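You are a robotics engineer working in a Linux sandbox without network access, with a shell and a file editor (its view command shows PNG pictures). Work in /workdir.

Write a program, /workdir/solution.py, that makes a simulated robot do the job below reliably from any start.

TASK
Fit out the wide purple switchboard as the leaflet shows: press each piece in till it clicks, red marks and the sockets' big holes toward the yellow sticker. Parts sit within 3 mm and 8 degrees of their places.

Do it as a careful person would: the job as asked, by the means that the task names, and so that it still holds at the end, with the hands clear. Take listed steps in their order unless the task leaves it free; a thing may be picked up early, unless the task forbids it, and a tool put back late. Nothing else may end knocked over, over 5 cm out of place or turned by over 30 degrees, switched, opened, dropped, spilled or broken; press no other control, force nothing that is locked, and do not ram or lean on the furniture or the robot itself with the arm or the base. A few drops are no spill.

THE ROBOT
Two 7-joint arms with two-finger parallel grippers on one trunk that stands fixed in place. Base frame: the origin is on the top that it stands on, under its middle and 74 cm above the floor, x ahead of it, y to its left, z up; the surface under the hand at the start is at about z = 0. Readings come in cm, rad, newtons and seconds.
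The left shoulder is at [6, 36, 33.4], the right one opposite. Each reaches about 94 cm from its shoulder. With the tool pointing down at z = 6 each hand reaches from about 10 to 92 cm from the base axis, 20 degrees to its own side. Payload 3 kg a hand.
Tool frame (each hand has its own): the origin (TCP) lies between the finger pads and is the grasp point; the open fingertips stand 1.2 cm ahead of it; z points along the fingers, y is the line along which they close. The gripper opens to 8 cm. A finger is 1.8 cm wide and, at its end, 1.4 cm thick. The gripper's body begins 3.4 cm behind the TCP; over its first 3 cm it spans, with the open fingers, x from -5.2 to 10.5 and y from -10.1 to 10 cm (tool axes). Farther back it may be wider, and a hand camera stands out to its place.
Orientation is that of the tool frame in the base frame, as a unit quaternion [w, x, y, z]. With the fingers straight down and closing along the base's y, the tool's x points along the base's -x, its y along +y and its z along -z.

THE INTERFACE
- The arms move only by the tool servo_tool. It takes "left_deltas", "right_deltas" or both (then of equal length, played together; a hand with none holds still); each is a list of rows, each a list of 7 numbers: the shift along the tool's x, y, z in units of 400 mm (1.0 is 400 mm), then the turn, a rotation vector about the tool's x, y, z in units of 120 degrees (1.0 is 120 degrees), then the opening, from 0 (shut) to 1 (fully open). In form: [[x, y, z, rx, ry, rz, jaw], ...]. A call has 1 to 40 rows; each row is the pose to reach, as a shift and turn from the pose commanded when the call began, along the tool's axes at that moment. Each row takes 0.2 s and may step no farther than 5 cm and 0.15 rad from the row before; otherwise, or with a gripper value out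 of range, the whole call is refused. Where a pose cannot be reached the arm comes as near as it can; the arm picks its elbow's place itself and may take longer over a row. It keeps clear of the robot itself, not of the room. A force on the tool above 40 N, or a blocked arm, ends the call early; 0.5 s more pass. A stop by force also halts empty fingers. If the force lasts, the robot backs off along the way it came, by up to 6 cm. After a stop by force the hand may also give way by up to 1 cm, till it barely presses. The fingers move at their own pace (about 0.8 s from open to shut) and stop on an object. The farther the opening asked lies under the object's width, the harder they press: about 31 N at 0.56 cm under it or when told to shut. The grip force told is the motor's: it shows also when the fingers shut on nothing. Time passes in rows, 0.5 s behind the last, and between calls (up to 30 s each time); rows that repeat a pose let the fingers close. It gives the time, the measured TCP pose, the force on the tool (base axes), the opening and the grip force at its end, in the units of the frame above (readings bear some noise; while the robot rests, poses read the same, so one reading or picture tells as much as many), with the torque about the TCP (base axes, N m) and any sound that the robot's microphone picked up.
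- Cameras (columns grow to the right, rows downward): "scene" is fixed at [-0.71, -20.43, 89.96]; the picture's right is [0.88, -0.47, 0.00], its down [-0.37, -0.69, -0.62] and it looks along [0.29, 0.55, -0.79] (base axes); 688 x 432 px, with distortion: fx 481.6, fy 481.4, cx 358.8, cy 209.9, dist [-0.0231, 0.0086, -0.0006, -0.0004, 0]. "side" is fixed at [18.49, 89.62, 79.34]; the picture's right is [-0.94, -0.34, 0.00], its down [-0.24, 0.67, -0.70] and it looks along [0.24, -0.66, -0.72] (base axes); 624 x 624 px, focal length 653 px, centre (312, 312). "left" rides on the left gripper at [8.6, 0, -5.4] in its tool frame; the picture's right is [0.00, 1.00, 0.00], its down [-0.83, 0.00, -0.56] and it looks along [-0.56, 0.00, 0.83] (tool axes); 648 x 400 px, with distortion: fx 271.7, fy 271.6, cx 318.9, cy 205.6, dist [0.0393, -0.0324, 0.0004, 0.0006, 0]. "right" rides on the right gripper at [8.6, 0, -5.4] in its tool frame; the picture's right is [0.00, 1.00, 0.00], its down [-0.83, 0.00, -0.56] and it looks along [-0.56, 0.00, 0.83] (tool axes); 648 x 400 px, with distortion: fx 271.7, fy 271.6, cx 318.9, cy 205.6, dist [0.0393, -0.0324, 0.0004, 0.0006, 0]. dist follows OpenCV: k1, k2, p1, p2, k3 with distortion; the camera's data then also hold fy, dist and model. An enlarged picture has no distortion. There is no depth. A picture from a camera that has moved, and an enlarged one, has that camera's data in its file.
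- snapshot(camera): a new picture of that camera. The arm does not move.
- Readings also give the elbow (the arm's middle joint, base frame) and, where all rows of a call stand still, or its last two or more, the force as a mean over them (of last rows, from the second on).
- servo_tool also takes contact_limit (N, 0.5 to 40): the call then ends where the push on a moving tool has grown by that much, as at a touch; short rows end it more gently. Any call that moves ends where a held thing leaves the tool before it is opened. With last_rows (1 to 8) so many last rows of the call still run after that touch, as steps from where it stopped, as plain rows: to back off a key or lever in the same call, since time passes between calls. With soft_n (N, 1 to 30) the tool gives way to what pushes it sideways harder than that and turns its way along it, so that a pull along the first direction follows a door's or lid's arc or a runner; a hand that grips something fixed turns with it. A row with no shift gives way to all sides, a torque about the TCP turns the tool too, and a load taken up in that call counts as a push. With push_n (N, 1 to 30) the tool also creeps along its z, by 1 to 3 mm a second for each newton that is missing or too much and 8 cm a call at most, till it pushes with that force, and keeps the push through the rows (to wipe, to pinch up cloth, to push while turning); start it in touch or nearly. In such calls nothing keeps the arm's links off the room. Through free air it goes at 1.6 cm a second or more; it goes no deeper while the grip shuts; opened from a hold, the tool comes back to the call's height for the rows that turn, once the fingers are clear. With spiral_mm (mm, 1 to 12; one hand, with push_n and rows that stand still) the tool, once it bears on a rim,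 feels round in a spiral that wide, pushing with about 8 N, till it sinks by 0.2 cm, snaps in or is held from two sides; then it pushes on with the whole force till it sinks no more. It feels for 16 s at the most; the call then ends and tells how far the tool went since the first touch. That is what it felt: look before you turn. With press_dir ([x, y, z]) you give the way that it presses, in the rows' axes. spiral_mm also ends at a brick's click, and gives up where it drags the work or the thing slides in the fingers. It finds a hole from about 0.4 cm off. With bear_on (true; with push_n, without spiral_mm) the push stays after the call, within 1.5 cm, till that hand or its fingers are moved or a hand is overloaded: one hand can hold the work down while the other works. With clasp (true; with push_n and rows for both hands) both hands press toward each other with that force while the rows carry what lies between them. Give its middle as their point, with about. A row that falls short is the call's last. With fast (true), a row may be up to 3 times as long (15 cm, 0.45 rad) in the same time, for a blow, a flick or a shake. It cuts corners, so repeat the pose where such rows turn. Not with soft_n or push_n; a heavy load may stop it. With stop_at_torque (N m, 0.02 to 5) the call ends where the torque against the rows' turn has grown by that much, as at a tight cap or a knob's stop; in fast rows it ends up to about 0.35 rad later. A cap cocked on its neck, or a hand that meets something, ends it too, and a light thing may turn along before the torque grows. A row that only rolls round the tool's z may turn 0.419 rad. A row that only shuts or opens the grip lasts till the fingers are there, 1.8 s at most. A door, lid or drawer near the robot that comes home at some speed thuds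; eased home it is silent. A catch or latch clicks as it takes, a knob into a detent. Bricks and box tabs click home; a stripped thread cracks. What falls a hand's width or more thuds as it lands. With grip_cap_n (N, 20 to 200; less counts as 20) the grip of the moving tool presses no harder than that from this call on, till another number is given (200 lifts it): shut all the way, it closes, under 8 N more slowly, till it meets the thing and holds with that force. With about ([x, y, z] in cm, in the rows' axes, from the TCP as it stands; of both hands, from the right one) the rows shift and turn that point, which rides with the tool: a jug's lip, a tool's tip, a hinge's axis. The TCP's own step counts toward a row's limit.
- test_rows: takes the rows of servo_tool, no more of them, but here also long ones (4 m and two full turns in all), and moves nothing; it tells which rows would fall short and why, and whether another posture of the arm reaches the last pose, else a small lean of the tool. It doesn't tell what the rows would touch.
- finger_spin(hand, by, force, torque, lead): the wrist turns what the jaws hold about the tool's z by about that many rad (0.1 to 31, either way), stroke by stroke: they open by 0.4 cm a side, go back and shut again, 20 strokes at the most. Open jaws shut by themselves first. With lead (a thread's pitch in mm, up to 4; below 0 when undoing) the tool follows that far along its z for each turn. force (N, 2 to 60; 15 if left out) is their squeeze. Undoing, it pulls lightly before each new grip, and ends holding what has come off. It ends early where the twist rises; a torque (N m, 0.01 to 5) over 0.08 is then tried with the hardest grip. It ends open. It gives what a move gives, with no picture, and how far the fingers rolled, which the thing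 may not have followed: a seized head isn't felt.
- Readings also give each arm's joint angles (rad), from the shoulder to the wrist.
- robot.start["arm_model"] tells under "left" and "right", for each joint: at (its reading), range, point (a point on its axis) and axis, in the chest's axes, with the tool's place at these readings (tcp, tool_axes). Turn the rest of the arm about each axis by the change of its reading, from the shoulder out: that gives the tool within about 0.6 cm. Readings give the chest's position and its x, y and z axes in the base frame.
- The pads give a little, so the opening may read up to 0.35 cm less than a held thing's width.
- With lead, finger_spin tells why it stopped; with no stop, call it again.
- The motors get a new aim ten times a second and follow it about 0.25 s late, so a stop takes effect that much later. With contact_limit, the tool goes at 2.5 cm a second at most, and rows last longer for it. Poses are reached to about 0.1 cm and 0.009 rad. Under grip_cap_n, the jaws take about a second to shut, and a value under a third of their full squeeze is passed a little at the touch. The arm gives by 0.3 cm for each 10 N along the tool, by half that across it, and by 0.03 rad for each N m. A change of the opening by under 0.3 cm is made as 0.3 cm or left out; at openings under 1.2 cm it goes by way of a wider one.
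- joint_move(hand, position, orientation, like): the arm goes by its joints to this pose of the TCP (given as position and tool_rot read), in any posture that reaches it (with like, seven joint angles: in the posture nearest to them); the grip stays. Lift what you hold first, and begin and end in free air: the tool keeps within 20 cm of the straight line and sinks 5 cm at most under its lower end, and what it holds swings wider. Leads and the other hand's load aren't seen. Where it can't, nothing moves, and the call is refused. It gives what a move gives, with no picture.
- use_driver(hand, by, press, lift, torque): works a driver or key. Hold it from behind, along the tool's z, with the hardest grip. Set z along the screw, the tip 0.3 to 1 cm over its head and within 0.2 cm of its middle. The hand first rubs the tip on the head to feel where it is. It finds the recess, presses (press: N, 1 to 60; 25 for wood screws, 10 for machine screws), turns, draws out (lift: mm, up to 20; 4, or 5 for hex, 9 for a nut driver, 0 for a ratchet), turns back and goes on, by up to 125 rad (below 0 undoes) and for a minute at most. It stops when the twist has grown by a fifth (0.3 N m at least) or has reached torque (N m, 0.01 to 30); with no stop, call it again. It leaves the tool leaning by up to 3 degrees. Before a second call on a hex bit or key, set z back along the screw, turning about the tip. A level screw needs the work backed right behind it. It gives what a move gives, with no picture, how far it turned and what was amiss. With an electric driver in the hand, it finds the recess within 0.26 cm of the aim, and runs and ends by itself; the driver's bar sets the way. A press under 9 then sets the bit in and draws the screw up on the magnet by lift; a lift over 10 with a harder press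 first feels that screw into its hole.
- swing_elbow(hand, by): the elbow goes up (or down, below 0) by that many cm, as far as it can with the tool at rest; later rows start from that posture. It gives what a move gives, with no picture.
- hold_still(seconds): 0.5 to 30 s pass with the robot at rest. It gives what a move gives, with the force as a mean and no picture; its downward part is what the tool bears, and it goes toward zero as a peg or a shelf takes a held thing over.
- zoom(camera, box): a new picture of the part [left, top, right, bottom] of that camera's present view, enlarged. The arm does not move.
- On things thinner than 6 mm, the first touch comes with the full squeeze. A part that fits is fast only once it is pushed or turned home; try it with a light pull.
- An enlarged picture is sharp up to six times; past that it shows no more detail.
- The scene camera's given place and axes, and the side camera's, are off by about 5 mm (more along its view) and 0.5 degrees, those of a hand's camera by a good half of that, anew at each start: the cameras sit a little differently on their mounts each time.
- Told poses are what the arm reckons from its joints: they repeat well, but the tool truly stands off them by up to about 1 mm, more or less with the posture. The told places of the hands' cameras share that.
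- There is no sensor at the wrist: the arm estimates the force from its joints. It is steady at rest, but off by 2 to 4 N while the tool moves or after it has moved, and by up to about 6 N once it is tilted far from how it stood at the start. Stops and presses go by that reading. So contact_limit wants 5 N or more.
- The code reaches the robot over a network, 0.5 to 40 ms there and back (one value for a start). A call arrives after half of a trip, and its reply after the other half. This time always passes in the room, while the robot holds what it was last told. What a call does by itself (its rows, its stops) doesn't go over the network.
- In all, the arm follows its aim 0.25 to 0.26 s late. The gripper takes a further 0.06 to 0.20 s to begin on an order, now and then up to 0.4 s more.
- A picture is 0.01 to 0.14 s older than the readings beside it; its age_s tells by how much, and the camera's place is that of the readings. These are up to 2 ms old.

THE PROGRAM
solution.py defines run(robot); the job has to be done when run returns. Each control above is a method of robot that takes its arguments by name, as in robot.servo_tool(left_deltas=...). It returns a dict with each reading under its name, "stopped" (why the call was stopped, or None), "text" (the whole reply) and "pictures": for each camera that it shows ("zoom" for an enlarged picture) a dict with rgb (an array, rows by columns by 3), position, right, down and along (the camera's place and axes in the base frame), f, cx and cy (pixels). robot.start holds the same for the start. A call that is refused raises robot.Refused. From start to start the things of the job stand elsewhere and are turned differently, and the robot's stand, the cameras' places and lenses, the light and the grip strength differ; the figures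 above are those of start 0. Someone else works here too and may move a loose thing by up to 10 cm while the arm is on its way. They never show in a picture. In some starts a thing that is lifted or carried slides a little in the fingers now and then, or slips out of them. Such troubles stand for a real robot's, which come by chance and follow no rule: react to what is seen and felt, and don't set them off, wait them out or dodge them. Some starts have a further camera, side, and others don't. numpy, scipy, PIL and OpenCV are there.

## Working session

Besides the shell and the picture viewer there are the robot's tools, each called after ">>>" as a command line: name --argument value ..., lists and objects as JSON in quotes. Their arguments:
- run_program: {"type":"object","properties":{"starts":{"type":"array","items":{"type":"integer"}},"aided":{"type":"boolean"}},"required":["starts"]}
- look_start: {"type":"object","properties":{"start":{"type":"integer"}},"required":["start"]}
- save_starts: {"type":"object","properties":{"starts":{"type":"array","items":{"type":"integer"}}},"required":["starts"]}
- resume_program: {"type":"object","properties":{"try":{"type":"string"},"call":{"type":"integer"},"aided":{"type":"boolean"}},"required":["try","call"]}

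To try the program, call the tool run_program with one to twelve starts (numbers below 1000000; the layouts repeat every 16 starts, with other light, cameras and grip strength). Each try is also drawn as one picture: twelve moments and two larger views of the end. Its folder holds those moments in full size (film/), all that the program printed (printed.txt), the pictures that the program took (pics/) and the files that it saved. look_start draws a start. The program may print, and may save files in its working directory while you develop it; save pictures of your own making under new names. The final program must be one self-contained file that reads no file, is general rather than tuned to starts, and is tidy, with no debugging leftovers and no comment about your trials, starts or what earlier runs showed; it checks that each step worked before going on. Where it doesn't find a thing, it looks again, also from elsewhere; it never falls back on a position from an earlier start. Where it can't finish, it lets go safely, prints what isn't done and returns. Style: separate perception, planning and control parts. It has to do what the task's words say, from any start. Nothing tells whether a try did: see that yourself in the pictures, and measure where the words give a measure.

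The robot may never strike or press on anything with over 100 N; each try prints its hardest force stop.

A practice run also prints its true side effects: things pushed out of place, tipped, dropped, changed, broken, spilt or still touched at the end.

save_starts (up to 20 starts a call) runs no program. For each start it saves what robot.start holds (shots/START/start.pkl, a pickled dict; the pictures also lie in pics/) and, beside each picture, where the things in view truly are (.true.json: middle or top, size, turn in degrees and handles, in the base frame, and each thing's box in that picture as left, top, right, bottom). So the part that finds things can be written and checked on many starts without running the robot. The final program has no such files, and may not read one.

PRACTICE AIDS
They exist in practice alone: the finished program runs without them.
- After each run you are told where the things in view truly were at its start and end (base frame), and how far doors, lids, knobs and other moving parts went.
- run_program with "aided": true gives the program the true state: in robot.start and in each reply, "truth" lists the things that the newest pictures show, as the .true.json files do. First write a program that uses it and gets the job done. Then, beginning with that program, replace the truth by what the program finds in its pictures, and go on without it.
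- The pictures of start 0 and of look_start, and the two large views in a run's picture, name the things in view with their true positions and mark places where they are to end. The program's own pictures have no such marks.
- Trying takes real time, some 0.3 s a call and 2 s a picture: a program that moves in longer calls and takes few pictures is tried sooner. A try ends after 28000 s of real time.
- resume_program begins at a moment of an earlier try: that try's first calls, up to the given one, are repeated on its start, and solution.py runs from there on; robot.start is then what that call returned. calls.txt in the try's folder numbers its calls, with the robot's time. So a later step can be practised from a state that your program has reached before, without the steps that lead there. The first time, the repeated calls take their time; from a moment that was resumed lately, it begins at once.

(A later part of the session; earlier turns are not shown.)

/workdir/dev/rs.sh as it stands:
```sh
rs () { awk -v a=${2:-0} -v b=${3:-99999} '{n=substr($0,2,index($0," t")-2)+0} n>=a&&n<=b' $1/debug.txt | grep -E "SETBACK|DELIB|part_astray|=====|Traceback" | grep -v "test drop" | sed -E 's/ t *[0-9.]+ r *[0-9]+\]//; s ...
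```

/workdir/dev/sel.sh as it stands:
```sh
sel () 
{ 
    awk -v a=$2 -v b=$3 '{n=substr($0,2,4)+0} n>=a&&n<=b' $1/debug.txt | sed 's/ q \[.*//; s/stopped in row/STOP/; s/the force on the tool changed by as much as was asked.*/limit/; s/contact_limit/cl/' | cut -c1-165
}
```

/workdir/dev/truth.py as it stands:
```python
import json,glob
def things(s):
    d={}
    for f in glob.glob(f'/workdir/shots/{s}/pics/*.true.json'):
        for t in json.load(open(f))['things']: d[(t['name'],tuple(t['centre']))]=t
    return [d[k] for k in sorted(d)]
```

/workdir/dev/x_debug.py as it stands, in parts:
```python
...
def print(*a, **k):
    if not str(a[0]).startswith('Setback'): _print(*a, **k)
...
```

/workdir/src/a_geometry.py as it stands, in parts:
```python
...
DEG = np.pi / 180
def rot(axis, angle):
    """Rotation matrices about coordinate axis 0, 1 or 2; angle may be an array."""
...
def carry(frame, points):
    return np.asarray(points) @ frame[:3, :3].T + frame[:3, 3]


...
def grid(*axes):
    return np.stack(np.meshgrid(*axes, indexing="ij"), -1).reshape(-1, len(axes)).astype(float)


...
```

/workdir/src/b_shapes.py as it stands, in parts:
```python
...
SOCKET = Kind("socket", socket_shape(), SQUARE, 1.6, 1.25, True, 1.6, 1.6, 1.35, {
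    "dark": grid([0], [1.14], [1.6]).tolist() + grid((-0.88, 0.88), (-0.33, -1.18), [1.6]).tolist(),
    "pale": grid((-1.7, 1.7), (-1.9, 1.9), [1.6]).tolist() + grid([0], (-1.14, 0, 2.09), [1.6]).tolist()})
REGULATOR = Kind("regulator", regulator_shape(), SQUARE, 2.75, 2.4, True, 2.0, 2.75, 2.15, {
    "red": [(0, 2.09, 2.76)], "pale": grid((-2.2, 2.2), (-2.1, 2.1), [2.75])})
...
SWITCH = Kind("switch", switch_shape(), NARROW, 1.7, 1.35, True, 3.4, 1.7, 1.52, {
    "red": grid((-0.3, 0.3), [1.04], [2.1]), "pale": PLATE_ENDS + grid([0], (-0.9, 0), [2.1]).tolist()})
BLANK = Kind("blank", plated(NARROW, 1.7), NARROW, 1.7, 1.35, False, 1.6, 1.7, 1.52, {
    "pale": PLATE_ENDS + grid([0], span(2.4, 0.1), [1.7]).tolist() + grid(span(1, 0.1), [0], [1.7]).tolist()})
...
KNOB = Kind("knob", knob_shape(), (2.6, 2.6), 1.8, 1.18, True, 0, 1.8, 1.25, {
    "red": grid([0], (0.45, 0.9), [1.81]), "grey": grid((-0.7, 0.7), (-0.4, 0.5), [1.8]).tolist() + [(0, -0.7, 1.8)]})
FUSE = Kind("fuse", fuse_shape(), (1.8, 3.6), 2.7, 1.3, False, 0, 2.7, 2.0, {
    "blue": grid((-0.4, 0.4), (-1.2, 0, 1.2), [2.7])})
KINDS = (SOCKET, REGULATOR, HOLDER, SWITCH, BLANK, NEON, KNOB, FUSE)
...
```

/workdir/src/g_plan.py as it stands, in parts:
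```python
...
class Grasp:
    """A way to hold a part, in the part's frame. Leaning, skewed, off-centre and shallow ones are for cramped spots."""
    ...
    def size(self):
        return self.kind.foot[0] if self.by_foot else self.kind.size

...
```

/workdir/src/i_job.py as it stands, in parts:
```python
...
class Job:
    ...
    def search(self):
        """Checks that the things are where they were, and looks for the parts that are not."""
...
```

```bash
cd /workdir/runs; . ../dev/rs.sh; for s in 1 8; do echo "== $s"; rs 035_start$s | cut -c1-150; done
```

```text
== 1
[ 25 DELIBERATE lift [ 20.56 -10.15 14.35] y-26.2 t174.9
[ 45 ~ socket 4: [ 22.17 -11.79 0. ] y-69.7 t0.1 score 1.00 sup 1.00
[ 45 => socket left from [ 22.17 -11.79 0. ] y-69.7 t0.1 cost 2.2 grasp 0.0 w 5.6 p0 r0 o0.0 sh0.0 direct
[ 54 DELIBERATE lift [ 21.86 -14.83 14.85] y160.1 t166.7
[ 74 ~ socket 4: [15.2 -1.85 1.64] y-108.6 t179.3 score 0.70 sup 0.89
[ 74 => socket left from [15.2 -1.85 1.64] y-108.6 t179.3 cost 51.2 grasp 46.2 w 3.8 p-135 r8 o-1.6 sh0.5 STAGE [18. -9. 2.7] y0.0 t90.0
[ 82 !! the fingers did not close on the socket
[ 106 ~ socket 4: [14.89 -0.76 1.61] y-60.1 t179.8 score 0.71 sup 0.90
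[ 106 => socket right from [14.89 -0.76 1.61] y-60.1 t179.8 cost 49.9 grasp 46.5 w 3.8 p-150 r0 o1.2 sh0.5 STAGE [ 18. -15. 3.94] y180.0 t110.0
[ 134 ~ socket 4: [ 18.05 -18.57 1.63] y-28.7 t179.5 score 0.70 sup 0.89
[ 134 => socket left from [ 18.05 -18.57 1.63] y-28.7 t179.5 cost 39.8 grasp 34.8 w 3.8 p150 r0 o0.0 sh0 STAGE [45. 33. 2.71] y-45.0 t90.0
[ 141 !! the fingers did not close on the socket
[ 167 ~ socket 4: [ 24.24 -22.88 1.62] y109.5 t179.6 score 0.69 sup 0.88
[ 167 => socket left from [ 24.24 -22.88 1.62] y109.5 t179.6 cost 38.9 grasp 34.8 w 3.8 p150 r0 o0.0 sh0 STAGE [45. 33. 2.71] y135.0 t90.0
[ 190 ~ socket 3: [46.51 34.48 0. ] y134.6 t0.0 score 1.00 sup 1.00
[ 200 DELIBERATE above [34.7 12.92 13.99] y134.3 t170.5
[ 222 ~ socket 3: [36.64 19.82 4.94] y-79.9 t0.6 score 1.00 sup 1.00
[ 222 => socket right from [36.64 19.82 4.94] y-79.9 t0.6 cost 0.8 grasp 0.0 w 5.6 p0 r0 o0.0 sh0 STAGE [24. 27. 0.] y45.0 t0.0
[ 244 ~ socket 4: [23.86 27.06 0. ] y45.3 t0.0 score 1.00 sup 1.00
[ 253 DELIBERATE lift [25.68 28.59 14.37] y-43.4 t168.5
[ 274 ~ socket 3: [24.2 27.05 0.03] y49.9 t0.7 score 1.00 sup 1.00
[ 274 => socket right from [24.2 27.05 0.03] y49.9 t0.7 cost 1.9 grasp 0.0 w 5.6 p0 r0 o0.0 sh0.0 direct
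[ 334 DELIBERATE mid [36.51 1.49 13.89] y-69.2 t174.1
[ 360 ~ regulator 4: [47.33 2.64 4.79] y-88.2 t101.8 score 0.36 sup 0.45
[ 369 ~ regulator 4: [47.29 2.27 4.94] y-148.6 t102.6 score 0.20 sup 0.48
[ 381 ~ regulator 4: [36.71 7.13 2.54] y-86.2 t7.6 score 0.00 sup 0.38
[ 390 ~ regulator 4: [35.53 14.38 1.9 ] y92.8 t9.6 score 0.00 sup 0.50
[ 404 ~ regulator 2: [39.73 -7.82 1.79] y88.8 t69.8 score 0.75 sup 0.95
[ 404 => regulator left from [39.73 -7.82 1.79] y88.8 t69.8 cost 22.9 grasp 20.5 w 5.6 p75 r16 o2.4 sh0.5 STAGE [18. -9. 0.5] y-135.0 t10.0
[ 411 !! the fingers did not close on the regulator
[ 430 ~ regulator 2: [41.14 -5.03 1.78] y91.6 t69.7 score 0.73 sup 0.93
[ 430 => regulator left from [41.14 -5.03 1.78] y91.6 t69.7 cost 24.2 grasp 20.5 w 5.6 p75 r16 o2.4 sh0.5 STAGE [21. -9. 0.5] y180.0 t10.0
[ 439 !! the fingers did not close on the regulator
[ 460 ~ regulator 4: [41.97 -2.41 2.03] y-97.4 t75.3 score 0.37 sup 0.94
[ 469 ~ regulator 4: [41.96 -2.4 2.01] y-97.4 t75.3 score 0.46 sup 0.88
[ 478 ~ regulator 4: [49.26 -7.5 3.68] y-88.3 t154.6 score 0.00 sup 1.00
[ 490 ~ regulator 4: [35.69 10.26 2.1 ] y101.8 t18.1 score 0.00 sup 0.63
[ 504 ~ regulator 4: [44.32 10.02 3.58] y-18.3 t83.9 score 0.00 sup 0.35
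[ 516 ~ regulator 4: [42.13 -2.38 1.79] y-101.4 t69.8 score 0.52 sup 0.92
[ 530 ~ regulator 4: [46.27 -5.86 3.41] y-99.9 t106.1 score 0.26 sup 0.35
[ 537 ~ regulator 3: [46.83 -0.59 5.16] y-69.4 t85.9 score 0.36 sup 0.45
[ 554 ~ regulator 4: [36.27 10.83 2.46] y101.7 t5.2 score 0.00 sup 0.59
[ 563 ~ regulator 4: [44.92 2.63 4.14] y103.5 t121.1 score 0.00 sup 0.38
[ 580 ~ regulator 4: [34.95 17.59 2.56] y-78.0 t3.5 score 0.00 sup 0.61
[ 589 ~ regulator 4: [43.7 14.98 3.83] y105.0 t105.4 score 0.05 sup 0.26
[ 607 ~ regulator 4: [45.59 5.51 3.95] y-24.8 t92.9 score 0.00 sup 0.36
[ 616 ~ regulator 4: [46.55 7.12 4.34] y-53.1 t85.2 score 0.29 sup 0.37
[ 629 ~ regulator 2: [39.1 17.13 7.31] y119.8 t90.5 score 0.20 sup 0.34
[ 637 ~ regulator 3: [34.54 17.73 8.2 ] y5.4 t167.7 score 0.05 sup 0.34
[ 680 ~ regulator 4: [42.16 -2.35 1.79] y-101.3 t69.7 score 0.46 sup 0.95
[ 692 ~ regulator 4: [43.58 2.64 3.53] y145.5 t82.7 score 0.31 sup 0.42
[ 701 ~ regulator 4: [46.52 2.49 4.49] y-28.6 t108.7 score 0.00 sup 0.29
[ 710 ~ regulator 4: [46.13 7.97 3.88] y-39.0 t90.5 score 0.27 sup 0.34
[ 727 ~ regulator 4: [42.19 -2.39 1.79] y-101.4 t69.5 score 0.46 sup 0.93
[ 739 ~ regulator 4: [46.58 5.98 3.85] y-46.3 t91.7 score 0.00 sup 0.28
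[ 757 ~ regulator 4: [36.48 10.82 2.4 ] y-77.4 t4.3 score 0.00 sup 0.45
[ 768 ~ regulator 4: [42.18 -2.36 1.79] y-101.3 t69.6 score 0.52 sup 0.92
[ 785 ~ regulator 4: [36.88 10.88 1.5 ] y11.8 t2.8 score 0.00 sup 0.31
[ 794 ~ regulator 4: [46.23 2.58 4.56] y-35.8 t108.4 score 0.00 sup 0.40
[ 812 ~ regulator 4: [45.07 12.93 3.87] y-34.4 t89.8 score 0.24 sup 0.34
[ 821 ~ regulator 4: [44.93 13.69 4.16] y-41.0 t89.1 score 0.26 sup 0.33
[ 838 ~ regulator 4: [48.89 -8.17 0.58] y92.3 t17.6 score 0.00 sup 1.00
[ 849 ~ regulator 4: [34.85 17.73 2.52] y101.9 t4.7 score 0.00 sup 0.42
[ 865 ~ regulator 4: [ 50.47 -10.28 3.87] y-87.6 t164.4 score 0.00 sup 0.92
[ 876 ~ regulator 4: [35.16 17.47 2.57] y-167.9 t4.7 score 0.00 sup 0.45
[ 876 => NONE
[ 876 !! no regulator is to be seen where it can be taken
[ 897 ~ regulator 4: [42.2 -2.38 1.79] y-101.4 t69.6 score 0.51 sup 0.95
[ 906 ~ regulator 4: [42.18 -2.37 1.79] y-101.4 t69.6 score 0.45 sup 0.93
[ 915 ~ regulator 4: [42.18 -2.37 1.79] y-101.4 t69.7 score 0.50 sup 0.91
[ 924 ~ regulator 4: [42.2 -2.36 1.79] y-101.3 t69.7 score 0.58 sup 0.92
[ 924 => regulator right from [42.2 -2.36 1.79] y-101.3 t69.7 cost 17.6 grasp 15.9 w 5.6 p-45 r-16 o-2.4 sh0.25 STAGE [ 33. -12. 0.33] y90.0 t10.0
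[ 950 ~ regulator 4: [ 32.69 -11.35 0. ] y81.7 t0.0 score 1.00 sup 1.00
[1210 DELIBERATE lift [13.55 10.55 14.59] y28.1 t174.8
== 8
[ 92 DELIBERATE mid [38.9 13.1 14.62] y66.5 t176.0
[ 112 ~ fuse holder 4: [35.47 10.69 5.23] y-179.6 t16.9 score 0.99 sup 0.99
[ 112 => fuse holder right from [35.47 10.69 5.23] y-179.6 t16.9 cost 0.9 grasp 0.1 w 5.8 p15 r0 o0.0 sh0 STAGE [18. 3. 0.] y-135.0 t0.0
[ 135 ~ fuse holder 4: [17.81 3.04 0.06] y45.0 t0.5 score 0.95 sup 0.95
[ 135 => fuse holder right from [17.81 3.04 0.06] y45.0 t0.5 cost 1.8 grasp 0.0 w 5.8 p0 r0 o0.0 sh0.0 direct
[ 168 DELIBERATE lift [27.83 36.71 14.23] y44.2 t172.1
[ 187 ~ switch 3: [28.72 35.38 0.01] y-9.8 t0.5 score 1.00 sup 1.00
[ 187 => switch right from [28.72 35.38 0.01] y-9.8 t0.5 cost 2.8 grasp 0.0 w 5.8 p0 r0 o0.0 sh0.0 direct
[ 202 DELIBERATE low [31.13 20.24 9.55] y106.3 t179.4
[ 225 ~ switch 4: [31.11 20.28 4.45] y-90.0 t13.6 score 1.00 sup 1.00
[ 225 => switch right from [31.11 20.28 4.45] y-90.0 t13.6 cost 0.6 grasp 0.0 w 5.8 p0 r0 o0.0 sh0.0 PRESS
[ 248 DELIBERATE mid [29.68 20.23 14.1 ] y-84.8 t164.0
[ 267 ~ switch 2: [19.13 31.12 1.1 ] y-18.2 t77.1 score 0.73 sup 0.92
[ 267 => switch right from [19.13 31.12 1.1 ] y-18.2 t77.1 cost 34.8 grasp 29.9 w 3.6 p-90 r0 o-0.8 sh0.72 STAGE [21. -6. 1.35] y180.0 t90.0
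[ 272 !! the right hand does not reach the switch
[ 292 ~ switch 2: [19.12 31.15 1.08] y-17.9 t77.1 score 0.72 sup 0.91
[ 292 => switch right from [19.12 31.15 1.08] y-17.9 t77.1 cost 34.6 grasp 32.2 w 3.6 p120 r8 o0.8 sh0.25 STAGE [21. -6. 1.35] y90.0 t90.0
[ 317 ~ switch 4: [20.83 -5.79 1.09] y90.9 t77.9 score 0.87 sup 0.87
[ 317 => switch left from [20.83 -5.79 1.09] y90.9 t77.9 cost 4.7 grasp 3.1 w 5.8 p-30 r0 o0.0 sh0.25 STAGE [21. -6. 0.] y0.0 t0.0
[ 340 ~ switch 4: [20.73 -5.85 0.04] y0.6 t1.6 score 1.00 sup 1.00
[ 340 => switch right from [20.73 -5.85 0.04] y0.6 t1.6 cost 4.2 grasp 0.0 w 5.8 p0 r0 o0.0 sh0.0 direct
[ 350 DELIBERATE mid [29.38 14.51 15.54] y-160.0 t165.4
[ 374 ~ switch 4: [16.96 19.91 1.09] y-157.2 t77.2 score 0.89 sup 0.89
[ 374 => switch right from [16.96 19.91 1.09] y-157.2 t77.2 cost 19.0 grasp 13.9 w 5.8 p60 r-16 o1.1 sh0.25 STAGE [21. -6. 0.4] y135.0 t5.0
[ 382 !! the fingers did not close on the switch
[ 404 ~ switch 3: [17.56 28.12 1.09] y-13.4 t77.4 score 0.89 sup 0.89
[ 404 => switch right from [17.56 28.12 1.09] y-13.4 t77.4 cost 16.7 grasp 13.4 w 5.8 p75 r8 o0.7 sh0 STAGE [ 21. -12. 0.49] y-90.0 t20.0
[ 409 !! the right hand does not reach the switch
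[ 410 !! the right hand met something on its way
[ 431 ~ switch 3: [17.56 28.12 1.08] y-13.6 t77.8 score 0.89 sup 0.89
[ 431 => switch right from [17.56 28.12 1.08] y-13.6 t77.8 cost 18.0 grasp 8.5 w 5.8 p75 r0 o0.0 sh0 STAGE [ 21. -12. 0.72] y-90.0 t20.0
[ 435 !! the right hand fell short
[ 457 ~ switch 3: [17.56 28.12 1.09] y-13.3 t77.5 score 0.89 sup 0.89
[ 457 => switch right from [17.56 28.12 1.09] y-13.3 t77.5 cost 20.5 grasp 16.3 w 5.8 p-45 r-16 o-1.1 sh0.25 STAGE [21. -6. 0.25] y180.0 t10.0
[ 466 !! the fingers did not close on the switch
[ 467 !! the switch cannot be brought to its place
```

```bash
cd /workdir/runs; . ../dev/sel.sh; t(){ sel $1 $2 $3 | sed -E 's/ t *[0-9.]+ r *[0-9]+\]//; s/ +/ /g' | grep -v -E "next_transfer|part_astray|search|joint"; echo; }; t 035_start1 77 82; t 035_start1 136 141; t 035_start1 406 411;  t 035_start1 433 439; t 035_start8 376 382;  t 035_start8 405 410; t 035_start8 460 466;  . ../dev/rs.sh; rs 035_start13 | cut -c1-150 | grep -v "score 0.[0-4]"
```

```text
[ 77 review socket [15.2 -1.85 1.64] y-108.6 t179.3 (0.1s)
[ 78 servo l 1 [13.98 -6.14 13.97] F [-1. 2.8 1.4] o 4.49 
[ 79 servo l 21 {'cl': 12} [13.95 -6.07 4.24] F [0.4 1.3 1.7] o 4.49 
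[ 80 servo l 10 {'cl': 12} [14.48 -4.03 2.2 ] F [-0.3 1.7 1.1] o 4.49 
[ 81 servo l 1 [14.46 -4.04 2.22] F [-1.2 2.7 1.6] o 0.0 
[ 82 servo l 1 [14.46 -4.04 2.22] F [-1.1 2.7 1.6] o 4.52 
[ 82 !!!!!! SETBACK the fingers did not close on the socket

[ 136 review socket [ 18.05 -18.57 1.63] y-28.7 t179.5 (0.0s)
[ 137 servo l 1 [ 18.07 -16.84 14.02] F [-2.2 1.7 -0.3] o 4.99 
[ 138 servo l 21 {'cl': 12} [ 18.01 -16.79 4.49] F [-1.5 1.9 0.4] o 4.99 
[ 139 servo l 11 {'cl': 12} [ 18.02 -18.41 1.94] F [-0.1 1.3 0.3] o 4.99 
[ 140 servo l 1 [ 18.02 -18.33 1.88] F [-0.1 0.5 1.2] o 0.0 
[ 141 servo l 1 [ 18.02 -18.33 1.87] F [-0.1 0.6 1.2] o 5.05 
[ 141 !!!!!! SETBACK the fingers did not close on the socket

[ 406 review regulator [39.73 -7.82 1.79] y88.8 t69.8 (0.1s)
[ 407 servo l 1 [40.53 -8.94 13.95] F [-0.1 0.6 1.4] o 6.79 
[ 408 servo l 12 {'cl': 12} [40.53 -8.96 8.68] F [-1.6 1.6 1.5] o 6.79 
[ 409 servo l 11 {'cl': 12} [40.88 -8.09 5.63] F [-1.9 0.8 1.5] o 6.79 
[ 410 servo l 1 [40.89 -8.1 5.65] F [0.2 2.5 2.5] o 0.0 
[ 411 servo l 1 [40.89 -8.11 5.65] F [0.2 2.6 2.5] o 6.76 
[ 411 !!!!!! SETBACK the fingers did not close on the regulator

[ 434 review regulator [41.14 -5.03 1.78] y91.6 t69.7 (0.1s)
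[ 435 servo l 1 [41.99 -6.07 14. ] F [0.4 1.3 1.4] o 6.76 
[ 436 servo l 12 {'cl': 12} [42.03 -6.15 8.59] F [-2. 1.5 1.1] o 6.76 
[ 437 servo l 11 {'cl': 12} [42.24 -5.27 5.72] F [-0.9 2.1 -1.6] o 6.76 
[ 438 servo l 1 [42.29 -5.27 5.73] F [-1. 1.4 -0.6] o 0.0 
[ 439 servo l 1 [42.28 -5.28 5.73] F [-1. 1.4 -0.6] o 6.76 
[ 439 !!!!!! SETBACK the fingers did not close on the regulator

[ 377 review switch [16.96 19.91 1.09] y-157.2 t77.2 (0.3s)
[ 378 servo r 1 [14.02 14.62 14. ] F [ 1.7 -0.1 0.8] o 7.0 
[ 379 servo r 19 {'cl': 12} [15.25 18.01 5.87] F [0. 0.7 0.3] o 7.0 
[ 380 servo r 10 {'cl': 12} [15.71 19.13 3.16] F [ 0.4 0.9 -0.2] o 7.0 
[ 381 servo r 1 [15.72 19.17 3.13] F [-1.6 1.6 0.1] o 0.0 
[ 382 servo r 1 [15.72 19.17 3.13] F [-1.7 1.6 0. ] o 7.0 
[ 382 !!!!!! SETBACK the fingers did not close on the switch

[ 406 review switch [17.56 28.12 1.09] y-13.4 t77.4 (0.1s)
[ 407 servo r 1 [18.96 27.31 14.07] F [0. 0.8 1.5] o 7.0 
[ 408 servo r 19 {'cl': 12} [18.84 27.3 5.45] F [-0.3 0.5 1.1] o 7.0 
[ 409 servo r 10 {'cl': 12} [18.88 27.49 3.72] F [-1.5 1.2 1.5] o 7.0 
[ 409 !!!!!! SETBACK the right hand does not reach the switch
[ 410 servo r 5 [18.87 27.35 10.72] F [-0.2 0.2 0.8] o 7.0 STOP 5 (left hand): the arm was blocked (arm near the other arm); the commanded p
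[ 410 !!!!!! SETBACK the right hand met something on its way

[ 461 review switch [17.56 28.12 1.09] y-13.3 t77.5 (0.1s)
[ 462 servo r 1 [20.41 26.35 13.99] F [-0.9 1.2 0.3] o 7.0 
[ 463 servo r 19 {'cl': 12} [20.43 26.33 5.53] F [-0.2 -0.1 0.9] o 7.0 
[ 464 servo r 11 {'cl': 12} [19.14 27.54 2.99] F [-0.4 0.7 1. ] o 7.0 
[ 465 servo r 1 [19.11 27.54 2.97] F [-0.4 0.8 1.2] o 0.24 
[ 466 servo r 1 [19.11 27.54 2.96] F [-0.4 0.9 1.3] o 7.04 
[ 466 !!!!!! SETBACK the fingers did not close on the switch

[ 96 DELIBERATE above [35.57 2.44 13.97] y-20.8 t173.0
[ 119 ~ regulator 4: [34.39 1.38 4.34] y-87.9 t29.5 score 0.98 sup 0.98
[ 119 => regulator left from [34.39 1.38 4.34] y-87.9 t29.5 cost 1.9 grasp 0.8 w 5.6 p30 r0 o0.0 sh0.25 STAGE [ 36. -12. 0.] y-135.0 t0.0
[ 140 ~ regulator 4: [ 36.11 -12.3 0.1 ] y-134.9 t0.4 score 0.98 sup 0.98
[ 140 => regulator left from [ 36.11 -12.3 0.1 ] y-134.9 t0.4 cost 0.6 grasp 0.0 w 5.6 p0 r0 o0.0 sh0.0 direct
[ 152 DELIBERATE low [33.1 1.68 10.28] y180.0 t179.9
[ 176 ~ regulator 4: [33.33 1.55 5.08] y-87.7 t0.3 score 0.99 sup 0.99
[ 176 => regulator left from [33.33 1.55 5.08] y-87.7 t0.3 cost 0.5 grasp 0.0 w 5.6 p0 r0 o0.0 sh0 STAGE [ 36. -12. 0.] y-90.0 t0.0
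[ 197 ~ regulator 4: [ 35.91 -11.93 0.1 ] y-90.5 t0.8 score 0.97 sup 0.97
[ 197 => regulator left from [ 35.91 -11.93 0.1 ] y-90.5 t0.8 cost 0.5 grasp 0.0 w 5.6 p0 r0 o0.0 sh0.0 direct
[ 207 DELIBERATE above [34.68 -0.35 13.96] y-146.5 t170.1
[ 229 ~ regulator 4: [34.11 1.25 5.13] y-84.5 t30.7 score 0.94 sup 0.94
[ 229 => regulator left from [34.11 1.25 5.13] y-84.5 t30.7 cost 4.6 grasp 3.9 w 5.4 p30 r0 o2.1 sh0.25 STAGE [ 36. -12. 0.] y-90.0 t0.0
[ 250 ~ regulator 4: [ 36. -12.01 0.09] y-91.7 t0.3 score 0.97 sup 0.97
[ 250 => regulator left from [ 36. -12.01 0.09] y-91.7 t0.3 cost 0.5 grasp 0.0 w 5.6 p0 r0 o0.0 sh0.0 direct
[ 285 DELIBERATE mid [24.32 6.17 8.6 ] y-70.6 t152.4
[ 308 ~ fuse holder 4: [18.97 2.76 0. ] y115.3 t0.0 score 0.76 sup 1.00
[ 313 !! the fuse holder has to be taken in another way
[ 339 DELIBERATE low [33.16 20.94 9.57] y-28.1 t179.5
[ 361 ~ fuse holder 3: [33.03 21.35 4.87] y-88.2 t10.8 score 0.98 sup 0.98
[ 361 => fuse holder right from [33.03 21.35 4.87] y-88.2 t10.8 cost 0.3 grasp 0.0 w 5.8 p0 r0 o0.0 sh0.0 PRESS
[ 475 !! a part slipped out of the right hand
[ 572 ~ switch 4: [26.73 6.7 6.8 ] y-69.7 t177.4 score 0.50 sup 0.63
[ 663 => NONE
[ 663 !! no switch is to be seen where it can be taken
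[ 692 !! the left arm finds no free way
[ 699 !! the left arm finds no free way
[ 822 => NONE
[ 822 !! no switch is to be seen where it can be taken
[ 972 !! the left arm finds no free way
[ 996 => NONE
[ 996 !! no switch is to be seen where it can be taken
```

```bash
cd /workdir/runs; . ../dev/sel.sh; sel 035_start13 466 480 | sed -E 's/ r *[0-9]+\]//; s/ +/ /g'; grep -h -B7 "slipped out" 0[23]*/debug.txt | grep -E "SETBACK|left the|=====" | sed -E 's/ r *[0-9]+\]//; s/ +/ /g; s/ q \[.*//' | cut -c1-250
```

```text
[ 466 t 959.1 servo r 4 [26.67 6.73 14.09] F [-0.5 -0.3 -1.1] o 6.38 
[ 466 t 959.1 next_transfer =========== switch (7.2, -4, -1.35) right from [19.6 37.87 -0. ] y49.1 t0.0 cost 5.1 grasp 3.5 w 2.7 p-30 r0 o-2.2 sh0.4 STAGE 
[ 467 t 965.3 joint l 0 [42.52 34.93 75.95] F [-0.2 2.2 -1.5] o 7.96 
[ 468 t 967.4 joint r 0 [22.77 35.19 14. ] F [ 0. -1.4 0.9] o 6.38 
[ 469 t 967.4 review switch [19.8 38.16 -0. ] y49.1 t0.0 (0.2s)
[ 470 t 968.5 servo r 1 [22.76 35.19 13.98] F [-0.3 -1.1 0.4] o 3.89 
[ 471 t 973.1 servo r 20 {'cl': 12} [22.89 35.42 4.94] F [-0.5 0.6 2.5] o 3.89 
[ 472 t 975.8 servo r 11 {'cl': 12} [21.8 36.43 2.18] F [0. 1.2 2.3] o 3.89 
[ 473 t 976.9 servo r 1 [21.8 36.43 2.19] F [0.1 1. 2.6] o 2.61 
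[ 474 t 978.8 servo r 7 [22.91 35.42 14.09] F [0.5 1.6 0. ] o 0.0 STOP 7 (right hand): the held thing left the tool; the commanded pose is now the mea
[ 475 t 981.4 hold_ r 0 [22.9 35.43 14.07] F [0.5 1.7 0.1] o 0.0 thud
[ 475 t 981.4 !!!!!! SETBACK a part slipped out of the right hand
[ 476 t 983.8 joint r 0 [54.25 0.35 55.38] F [ 2.1 1.7 -0.6] o 0.0 
[ 477 t 985.8 joint r 0 [ 46.26 -42.24 71.96] F [-0.4 1.4 0.6] o 0.0 
[ 478 t 988.2 joint l 0 [35.11 -7.8 42.65] F [ 1.9 -0.4 -3.2] o 7.96 
[ 23 t 49.5 servo l 6 [ 27.3 -11.42 14.03] F [-1.2 0. -1.8] o 2.96 stopped in row 6 (left hand): the held thing left the tool; the commanded pose is now the measured one thud
[ 24 t 52.0 !!!!!! SETBACK a part slipped out of the left hand
[ 123 t 229.0 joint l 0 [47.08 -0.35 14.52] F [-1. 1.3 -0.1] o 0.91 stopped (left hand): the held thing left the tool; the commanded pose is now the measured one 
[ 124 t 231.5 !!!!!! SETBACK a part slipped out of the left hand
[ 329 t 614.3 servo l 6 [58.98 53.46 14.03] F [ 0.4 0.8 -0.2] o 0.0 stopped in row 6 (left hand): the held thing left the tool; the commanded pose is now the measured one thud
[ 330 t 616.8 !!!!!! SETBACK a part slipped out of the left hand
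[ 413 t 775.9 servo r 6 [21.75 25.48 14. ] F [-0.8 -1. -0.9] o 0.0 stopped in row 6 (right hand): the held thing left the tool; the commanded pose is now the measured one
[ 414 t 778.4 !!!!!! SETBACK a part slipped out of the right hand
[ 139 t 252.2 joint l 0 [35.42 16.91 13.93] F [-4.1 -1.3 -0.4] o 0.0 stopped (left hand): the held thing left the tool; the commanded pose is now the measured one
[ 140 t 254.7 !!!!!! SETBACK a part slipped out of the left hand
[ 85 t 163.0 servo r 6 [43.85 -3.18 11.7 ] F [-1.3 -0.6 -0.9] o 0.0 stopped in row 5 (right hand): the held thing left the tool; the commanded pose is now the measured one
[ 86 t 165.5 !!!!!! SETBACK a part slipped out of the right hand
[ 68 t 140.4 servo l 6 [37.94 -6.27 10.77] F [ 0.1 0.8 -0.6] o 0.0 stopped in row 4 (left hand): the held thing left the tool; the commanded pose is now the measured one
[ 69 t 142.9 !!!!!! SETBACK a part slipped out of the left hand
[ 88 t 191.7 servo l 6 [38.06 -5.64 9.21] F [ 0.3 -1.4 -0.4] o 0.03 stopped in row 4 (left hand): the held thing left the tool; the commanded pose is now the measured one
[ 89 t 194.2 !!!!!! SETBACK a part slipped out of the left hand
[ 146 t 313.5 servo r 6 [ 45.68 -10.67 11.16] F [0.4 0.3 0.7] o 0.0 stopped in row 4 (right hand): the held thing left the tool; the commanded pose is now the measured one
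[ 147 t 316.1 !!!!!! SETBACK a part slipped out of the right hand
[ 169 t 360.2 servo l 7 {'contact_limit': 12} [44.04 1.82 11.4 ] F [-1. -0.8 -0.2] o 0.0 stopped in row 7 (left hand): the held thing left the tool; the commanded pose is now the measured one
[ 170 t 362.7 !!!!!! SETBACK a part slipped out of the left hand
[ 319 t 643.9 servo r 5 [28.16 29.48 13.88] F [-0.4 0.3 -0.3] o 0.0 stopped in row 5 (right hand): the held thing left the tool; the commanded pose is now the measured one
[ 320 t 646.4 !!!!!! SETBACK a part slipped out of the right hand
[ 453 t 904.0 servo r 11 {'contact_limit': 7} [23.08 6.81 3.57] F [-1.2 -0.9 1.8] o 0.0 stopped in row 5 (right hand): the held thing left the tool; the commanded pose is now the measured one
[ 454 t 906.5 !!!!!! SETBACK a part slipped out of the right hand
[ 123 t 222.6 servo l 5 [40.34 -9.92 13.41] F [-1.2 -0.9 -0.1] o 4.28 stopped in row 5 (left hand): the held thing left the tool; the commanded pose is now the measured one
[ 124 t 225.1 !!!!!! SETBACK a part slipped out of the left hand
[ 395 t 639.1 servo l 5 [ 44.91 -11.16 12.05] F [-0.2 -1. -1. ] o 0.0 stopped in row 4 (left hand): the held thing left the tool; the commanded pose is now the measured one
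[ 396 t 641.6 !!!!!! SETBACK a part slipped out of the left hand
[ 278 t 508.9 joint r 0 [32.46 33.06 13.91] F [ 0.8 -0.4 0. ] o 0.0 stopped (right hand): the held thing left the tool; the commanded pose is now the measured one thud
[ 279 t 511.5 !!!!!! SETBACK a part slipped out of the right hand
[ 474 t 978.8 servo r 7 [22.91 35.42 14.09] F [0.5 1.6 0. ] o 0.0 stopped in row 7 (right hand): the held thing left the tool; the commanded pose is now the measured one
[ 475 t 981.4 !!!!!! SETBACK a part slipped out of the right hand
```

```bash
cd /workdir/runs/035_start1; ls z01[23]*.jpg z016*.jpg | tr '\n' ' '; python3 - <<'E'
import cv2,numpy as np
ims=[cv2.imread(f'z{n:04d}.jpg') for n in (130,132,134,136)]
def crop(i):
    h,w=i.shape[:2]; return cv2.resize(i[h//2-130:h//2+130,w//2-160:w//2+160],None,fx=1.5,fy=1.5)
print([i.shape for i in ims])
cv2.imwrite('/tmp/c.png',np.vstack([np.hstack([crop(i) for i in ims[:2]]),np.hstack([crop(i) for i in ims[2:]])]))
E
```

```text
z0128.jpg z0130.jpg z0132.jpg z0134.jpg z0136.jpg z0161.jpg z0163.jpg z0165.jpg z0167.jpg z0169.jpg [(398, 648, 3), (398, 648, 3), (398, 648, 3), (398, 648, 3)]
```

View /tmp/c.png

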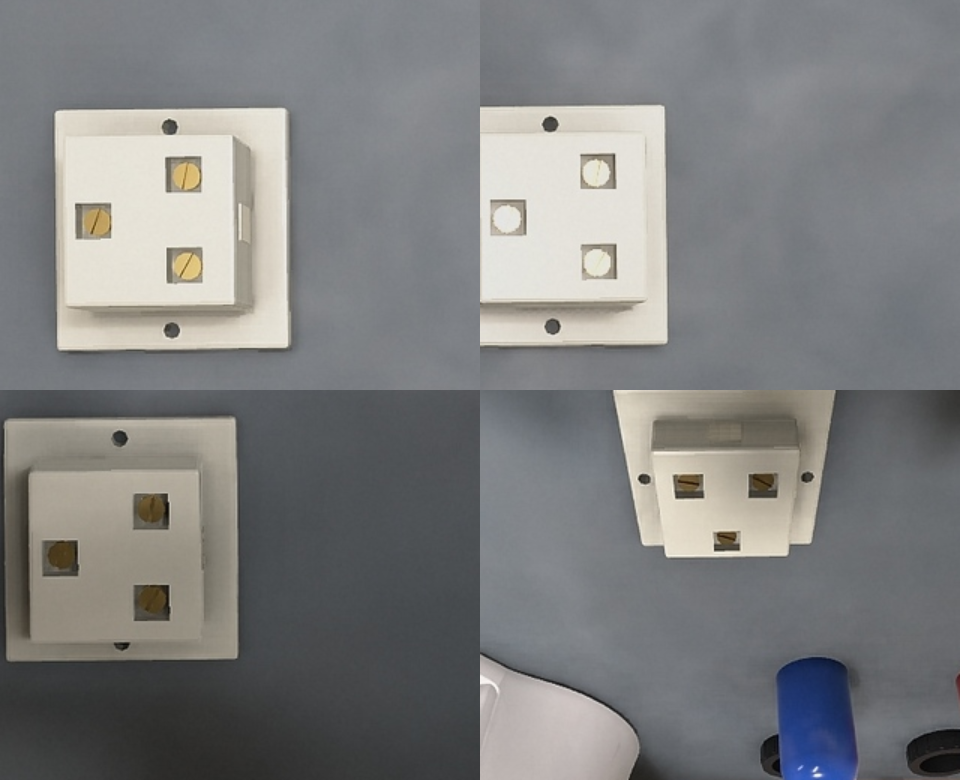

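```bash
cd /workdir/dev; sed -i "s#0\[23\]\*/debug#'+sys.argv[1]+'*/debug#" g2.py; python3 g2.py 035 | grep BAD | cut -c1-130; cat > g4.py <<'E'
from lib import *
def purchase(g):
    k=g.kind
    if g.by_foot: lo,hi=0,2*k.shape.boxes[0][0][2]
    else: c,h=k.shape.boxes[0 if k is KNOB else 1]; lo,hi=c[2]-h[2],c[2]+h[2]
    L=0 if k is KNOB else g.size[1-g.across]/2
    out=[]
    for side in (-1,1):
        pts=grid(np.linspace(-L,L,41),[side*g.width/2],np.linspace(lo,hi,8))@rot(2,g.yaw).T
        p=carry(g.hold,pts); out.append(np.minimum(.84-abs(p[:,0]),1.055-p[:,2]).max())
    return min(out)
def G(k,w,p,r,o,sh):
    foot=abs(p)>=90 and w in k.foot[0]
    res=[]
    for yaw in (0,90):
        g=Grasp(k,yaw*DEG,p*DEG,r*DEG,0,o,sh,foot)
        if abs(g.width-w)<.01: res.append(round(purchase(g),2))
    return res
for ok,a in [(0,(SOCKET,3.8,-135,8,-1.6,.5)),(1,(SOCKET,3.8,-150,0,1.2,.5)),(1,(SOCKET,3.8,150,0,0,0)),(0,(REGULATOR,5.6,75,16,2.4,.5)),(1,(REGULATOR,5.6,-45,-16,-2.4,.25)),(1,(SWITCH,3.6,120,8,.8,.25)),(1,(SWITCH,5.8,-30,0,0,.25)),(0,(SWITCH,5.8,60,-16,1.1,.25)),(0,(SWITCH,5.8,-45,-16,-1.1,.25)),(1,(SWITCH,2.7,-30,0,-2.2,.4)),(1,(BLANK,2.7,45,8,2.2,.4)),(1,(SWITCH,5.8,0,0,0,0)),(1,(SWITCH,5.8,15,0,0,.25)),(1,(SWITCH,5.8,15,8,0,.25)),(1,(FUSE,3.6,60,0,0,0))]:
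    print(ok,a[0].name,a[1:],G(*a))
import re
seen={}
for f in sorted(glob.glob('../runs/0[23]*/debug.txt')):
    cur=None
    for l in open(f):
        m=re.search(r'=========== (.*?) \(.* w ([\d.]+) p(-?\d+) r(-?\d+) o(-?[\d.]+) sh([\d.]+)',l)
        if '=====' in l:
            cur=None
            if m and f>'../runs/029':
                k=[k for k in KINDS if k.name==m[1]][0]; a=(float(m[2]),int(m[3]),int(m[4]),float(m[5]),float(m[6]))
                r=G(k,*a)
                if r and min(r)<.5: cur=(min(r),k.name,a); seen.setdefault(cur,[]).append('ok')
        elif cur and 'SETBACK' in l and 'test drop' not in l: seen[cur][-1]=l.split('SETBACK')[1].strip()[:28]; cur=None
for k in sorted(seen): print(k,seen[k])
E
python3 g4.py | sed 's/np.float64//g'
```

```text
035_start8 272 r BAD [ 4.19  1.53 48.22 12.99] [19.59 30.47  3.86] [ 0.93 -0.3  -0.22]
035_start8 409 r BAD [ 3.92  1.54 44.    2.45] [18.74 27.32  3.38] [ 0.97 -0.23 -0.04]
035_start8 435 r BAD [ 1.82  2.29 46.25  9.15] [19.16 28.13 10.96] [ 0.97 -0.23 -0.05]
0 socket (3.8, -135, 8, -1.6, 0.5) [(0.13), (0.13)]
1 socket (3.8, -150, 0, 1.2, 0.5) [(0.45), (0.45)]
1 socket (3.8, 150, 0, 0, 0) [(0.75), (0.75)]
0 regulator (5.6, 75, 16, 2.4, 0.5) [(-0.27)]
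1 regulator (5.6, -45, -16, -2.4, 0.25) [(0.16)]
1 switch (3.6, 120, 8, 0.8, 0.25) [(0.46)]
1 switch (5.8, -30, 0, 0, 0.25) [(0.64)]
0 switch (5.8, 60, -16, 1.1, 0.25) [(-0.18)]
0 switch (5.8, -45, -16, -1.1, 0.25) [(-0.18)]
1 switch (2.7, -30, 0, -2.2, 0.4) [(0.54)]
1 blank (2.7, 45, 8, 2.2, 0.4) [(0.5)]
1 switch (5.8, 0, 0, 0, 0) [(0.75)]
1 switch (5.8, 15, 0, 0, 0.25) [(0.57)]
1 switch (5.8, 15, 8, 0, 0.25) [(0.25)]
1 fuse (3.6, 60, 0, 0, 0) [(0.83)]
((-0.27), 'regulator', (5.6, 75, 16, 2.4, 0.5)) ['the fingers did not close on', 'the fingers did not close on']
((-0.18), 'switch', (5.8, -45, -16, -1.1, 0.25)) ['the fingers did not close on']
((-0.18), 'switch', (5.8, 60, -16, 1.1, 0.25)) ['the fingers did not close on']
((0.13), 'socket', (3.8, -135, 8, -1.6, 0.5)) ['the fingers did not close on']
((0.16), 'regulator', (5.6, -45, -16, -2.4, 0.25)) ['ok']
((0.16), 'switch', (3.6, -90, 0, -0.8, 0.72)) ['the right hand does not reac']
((0.45), 'socket', (3.8, -150, 0, 1.2, 0.5)) ['ok']
((0.46), 'switch', (3.6, 120, 8, 0.8, 0.25)) ['ok']
```

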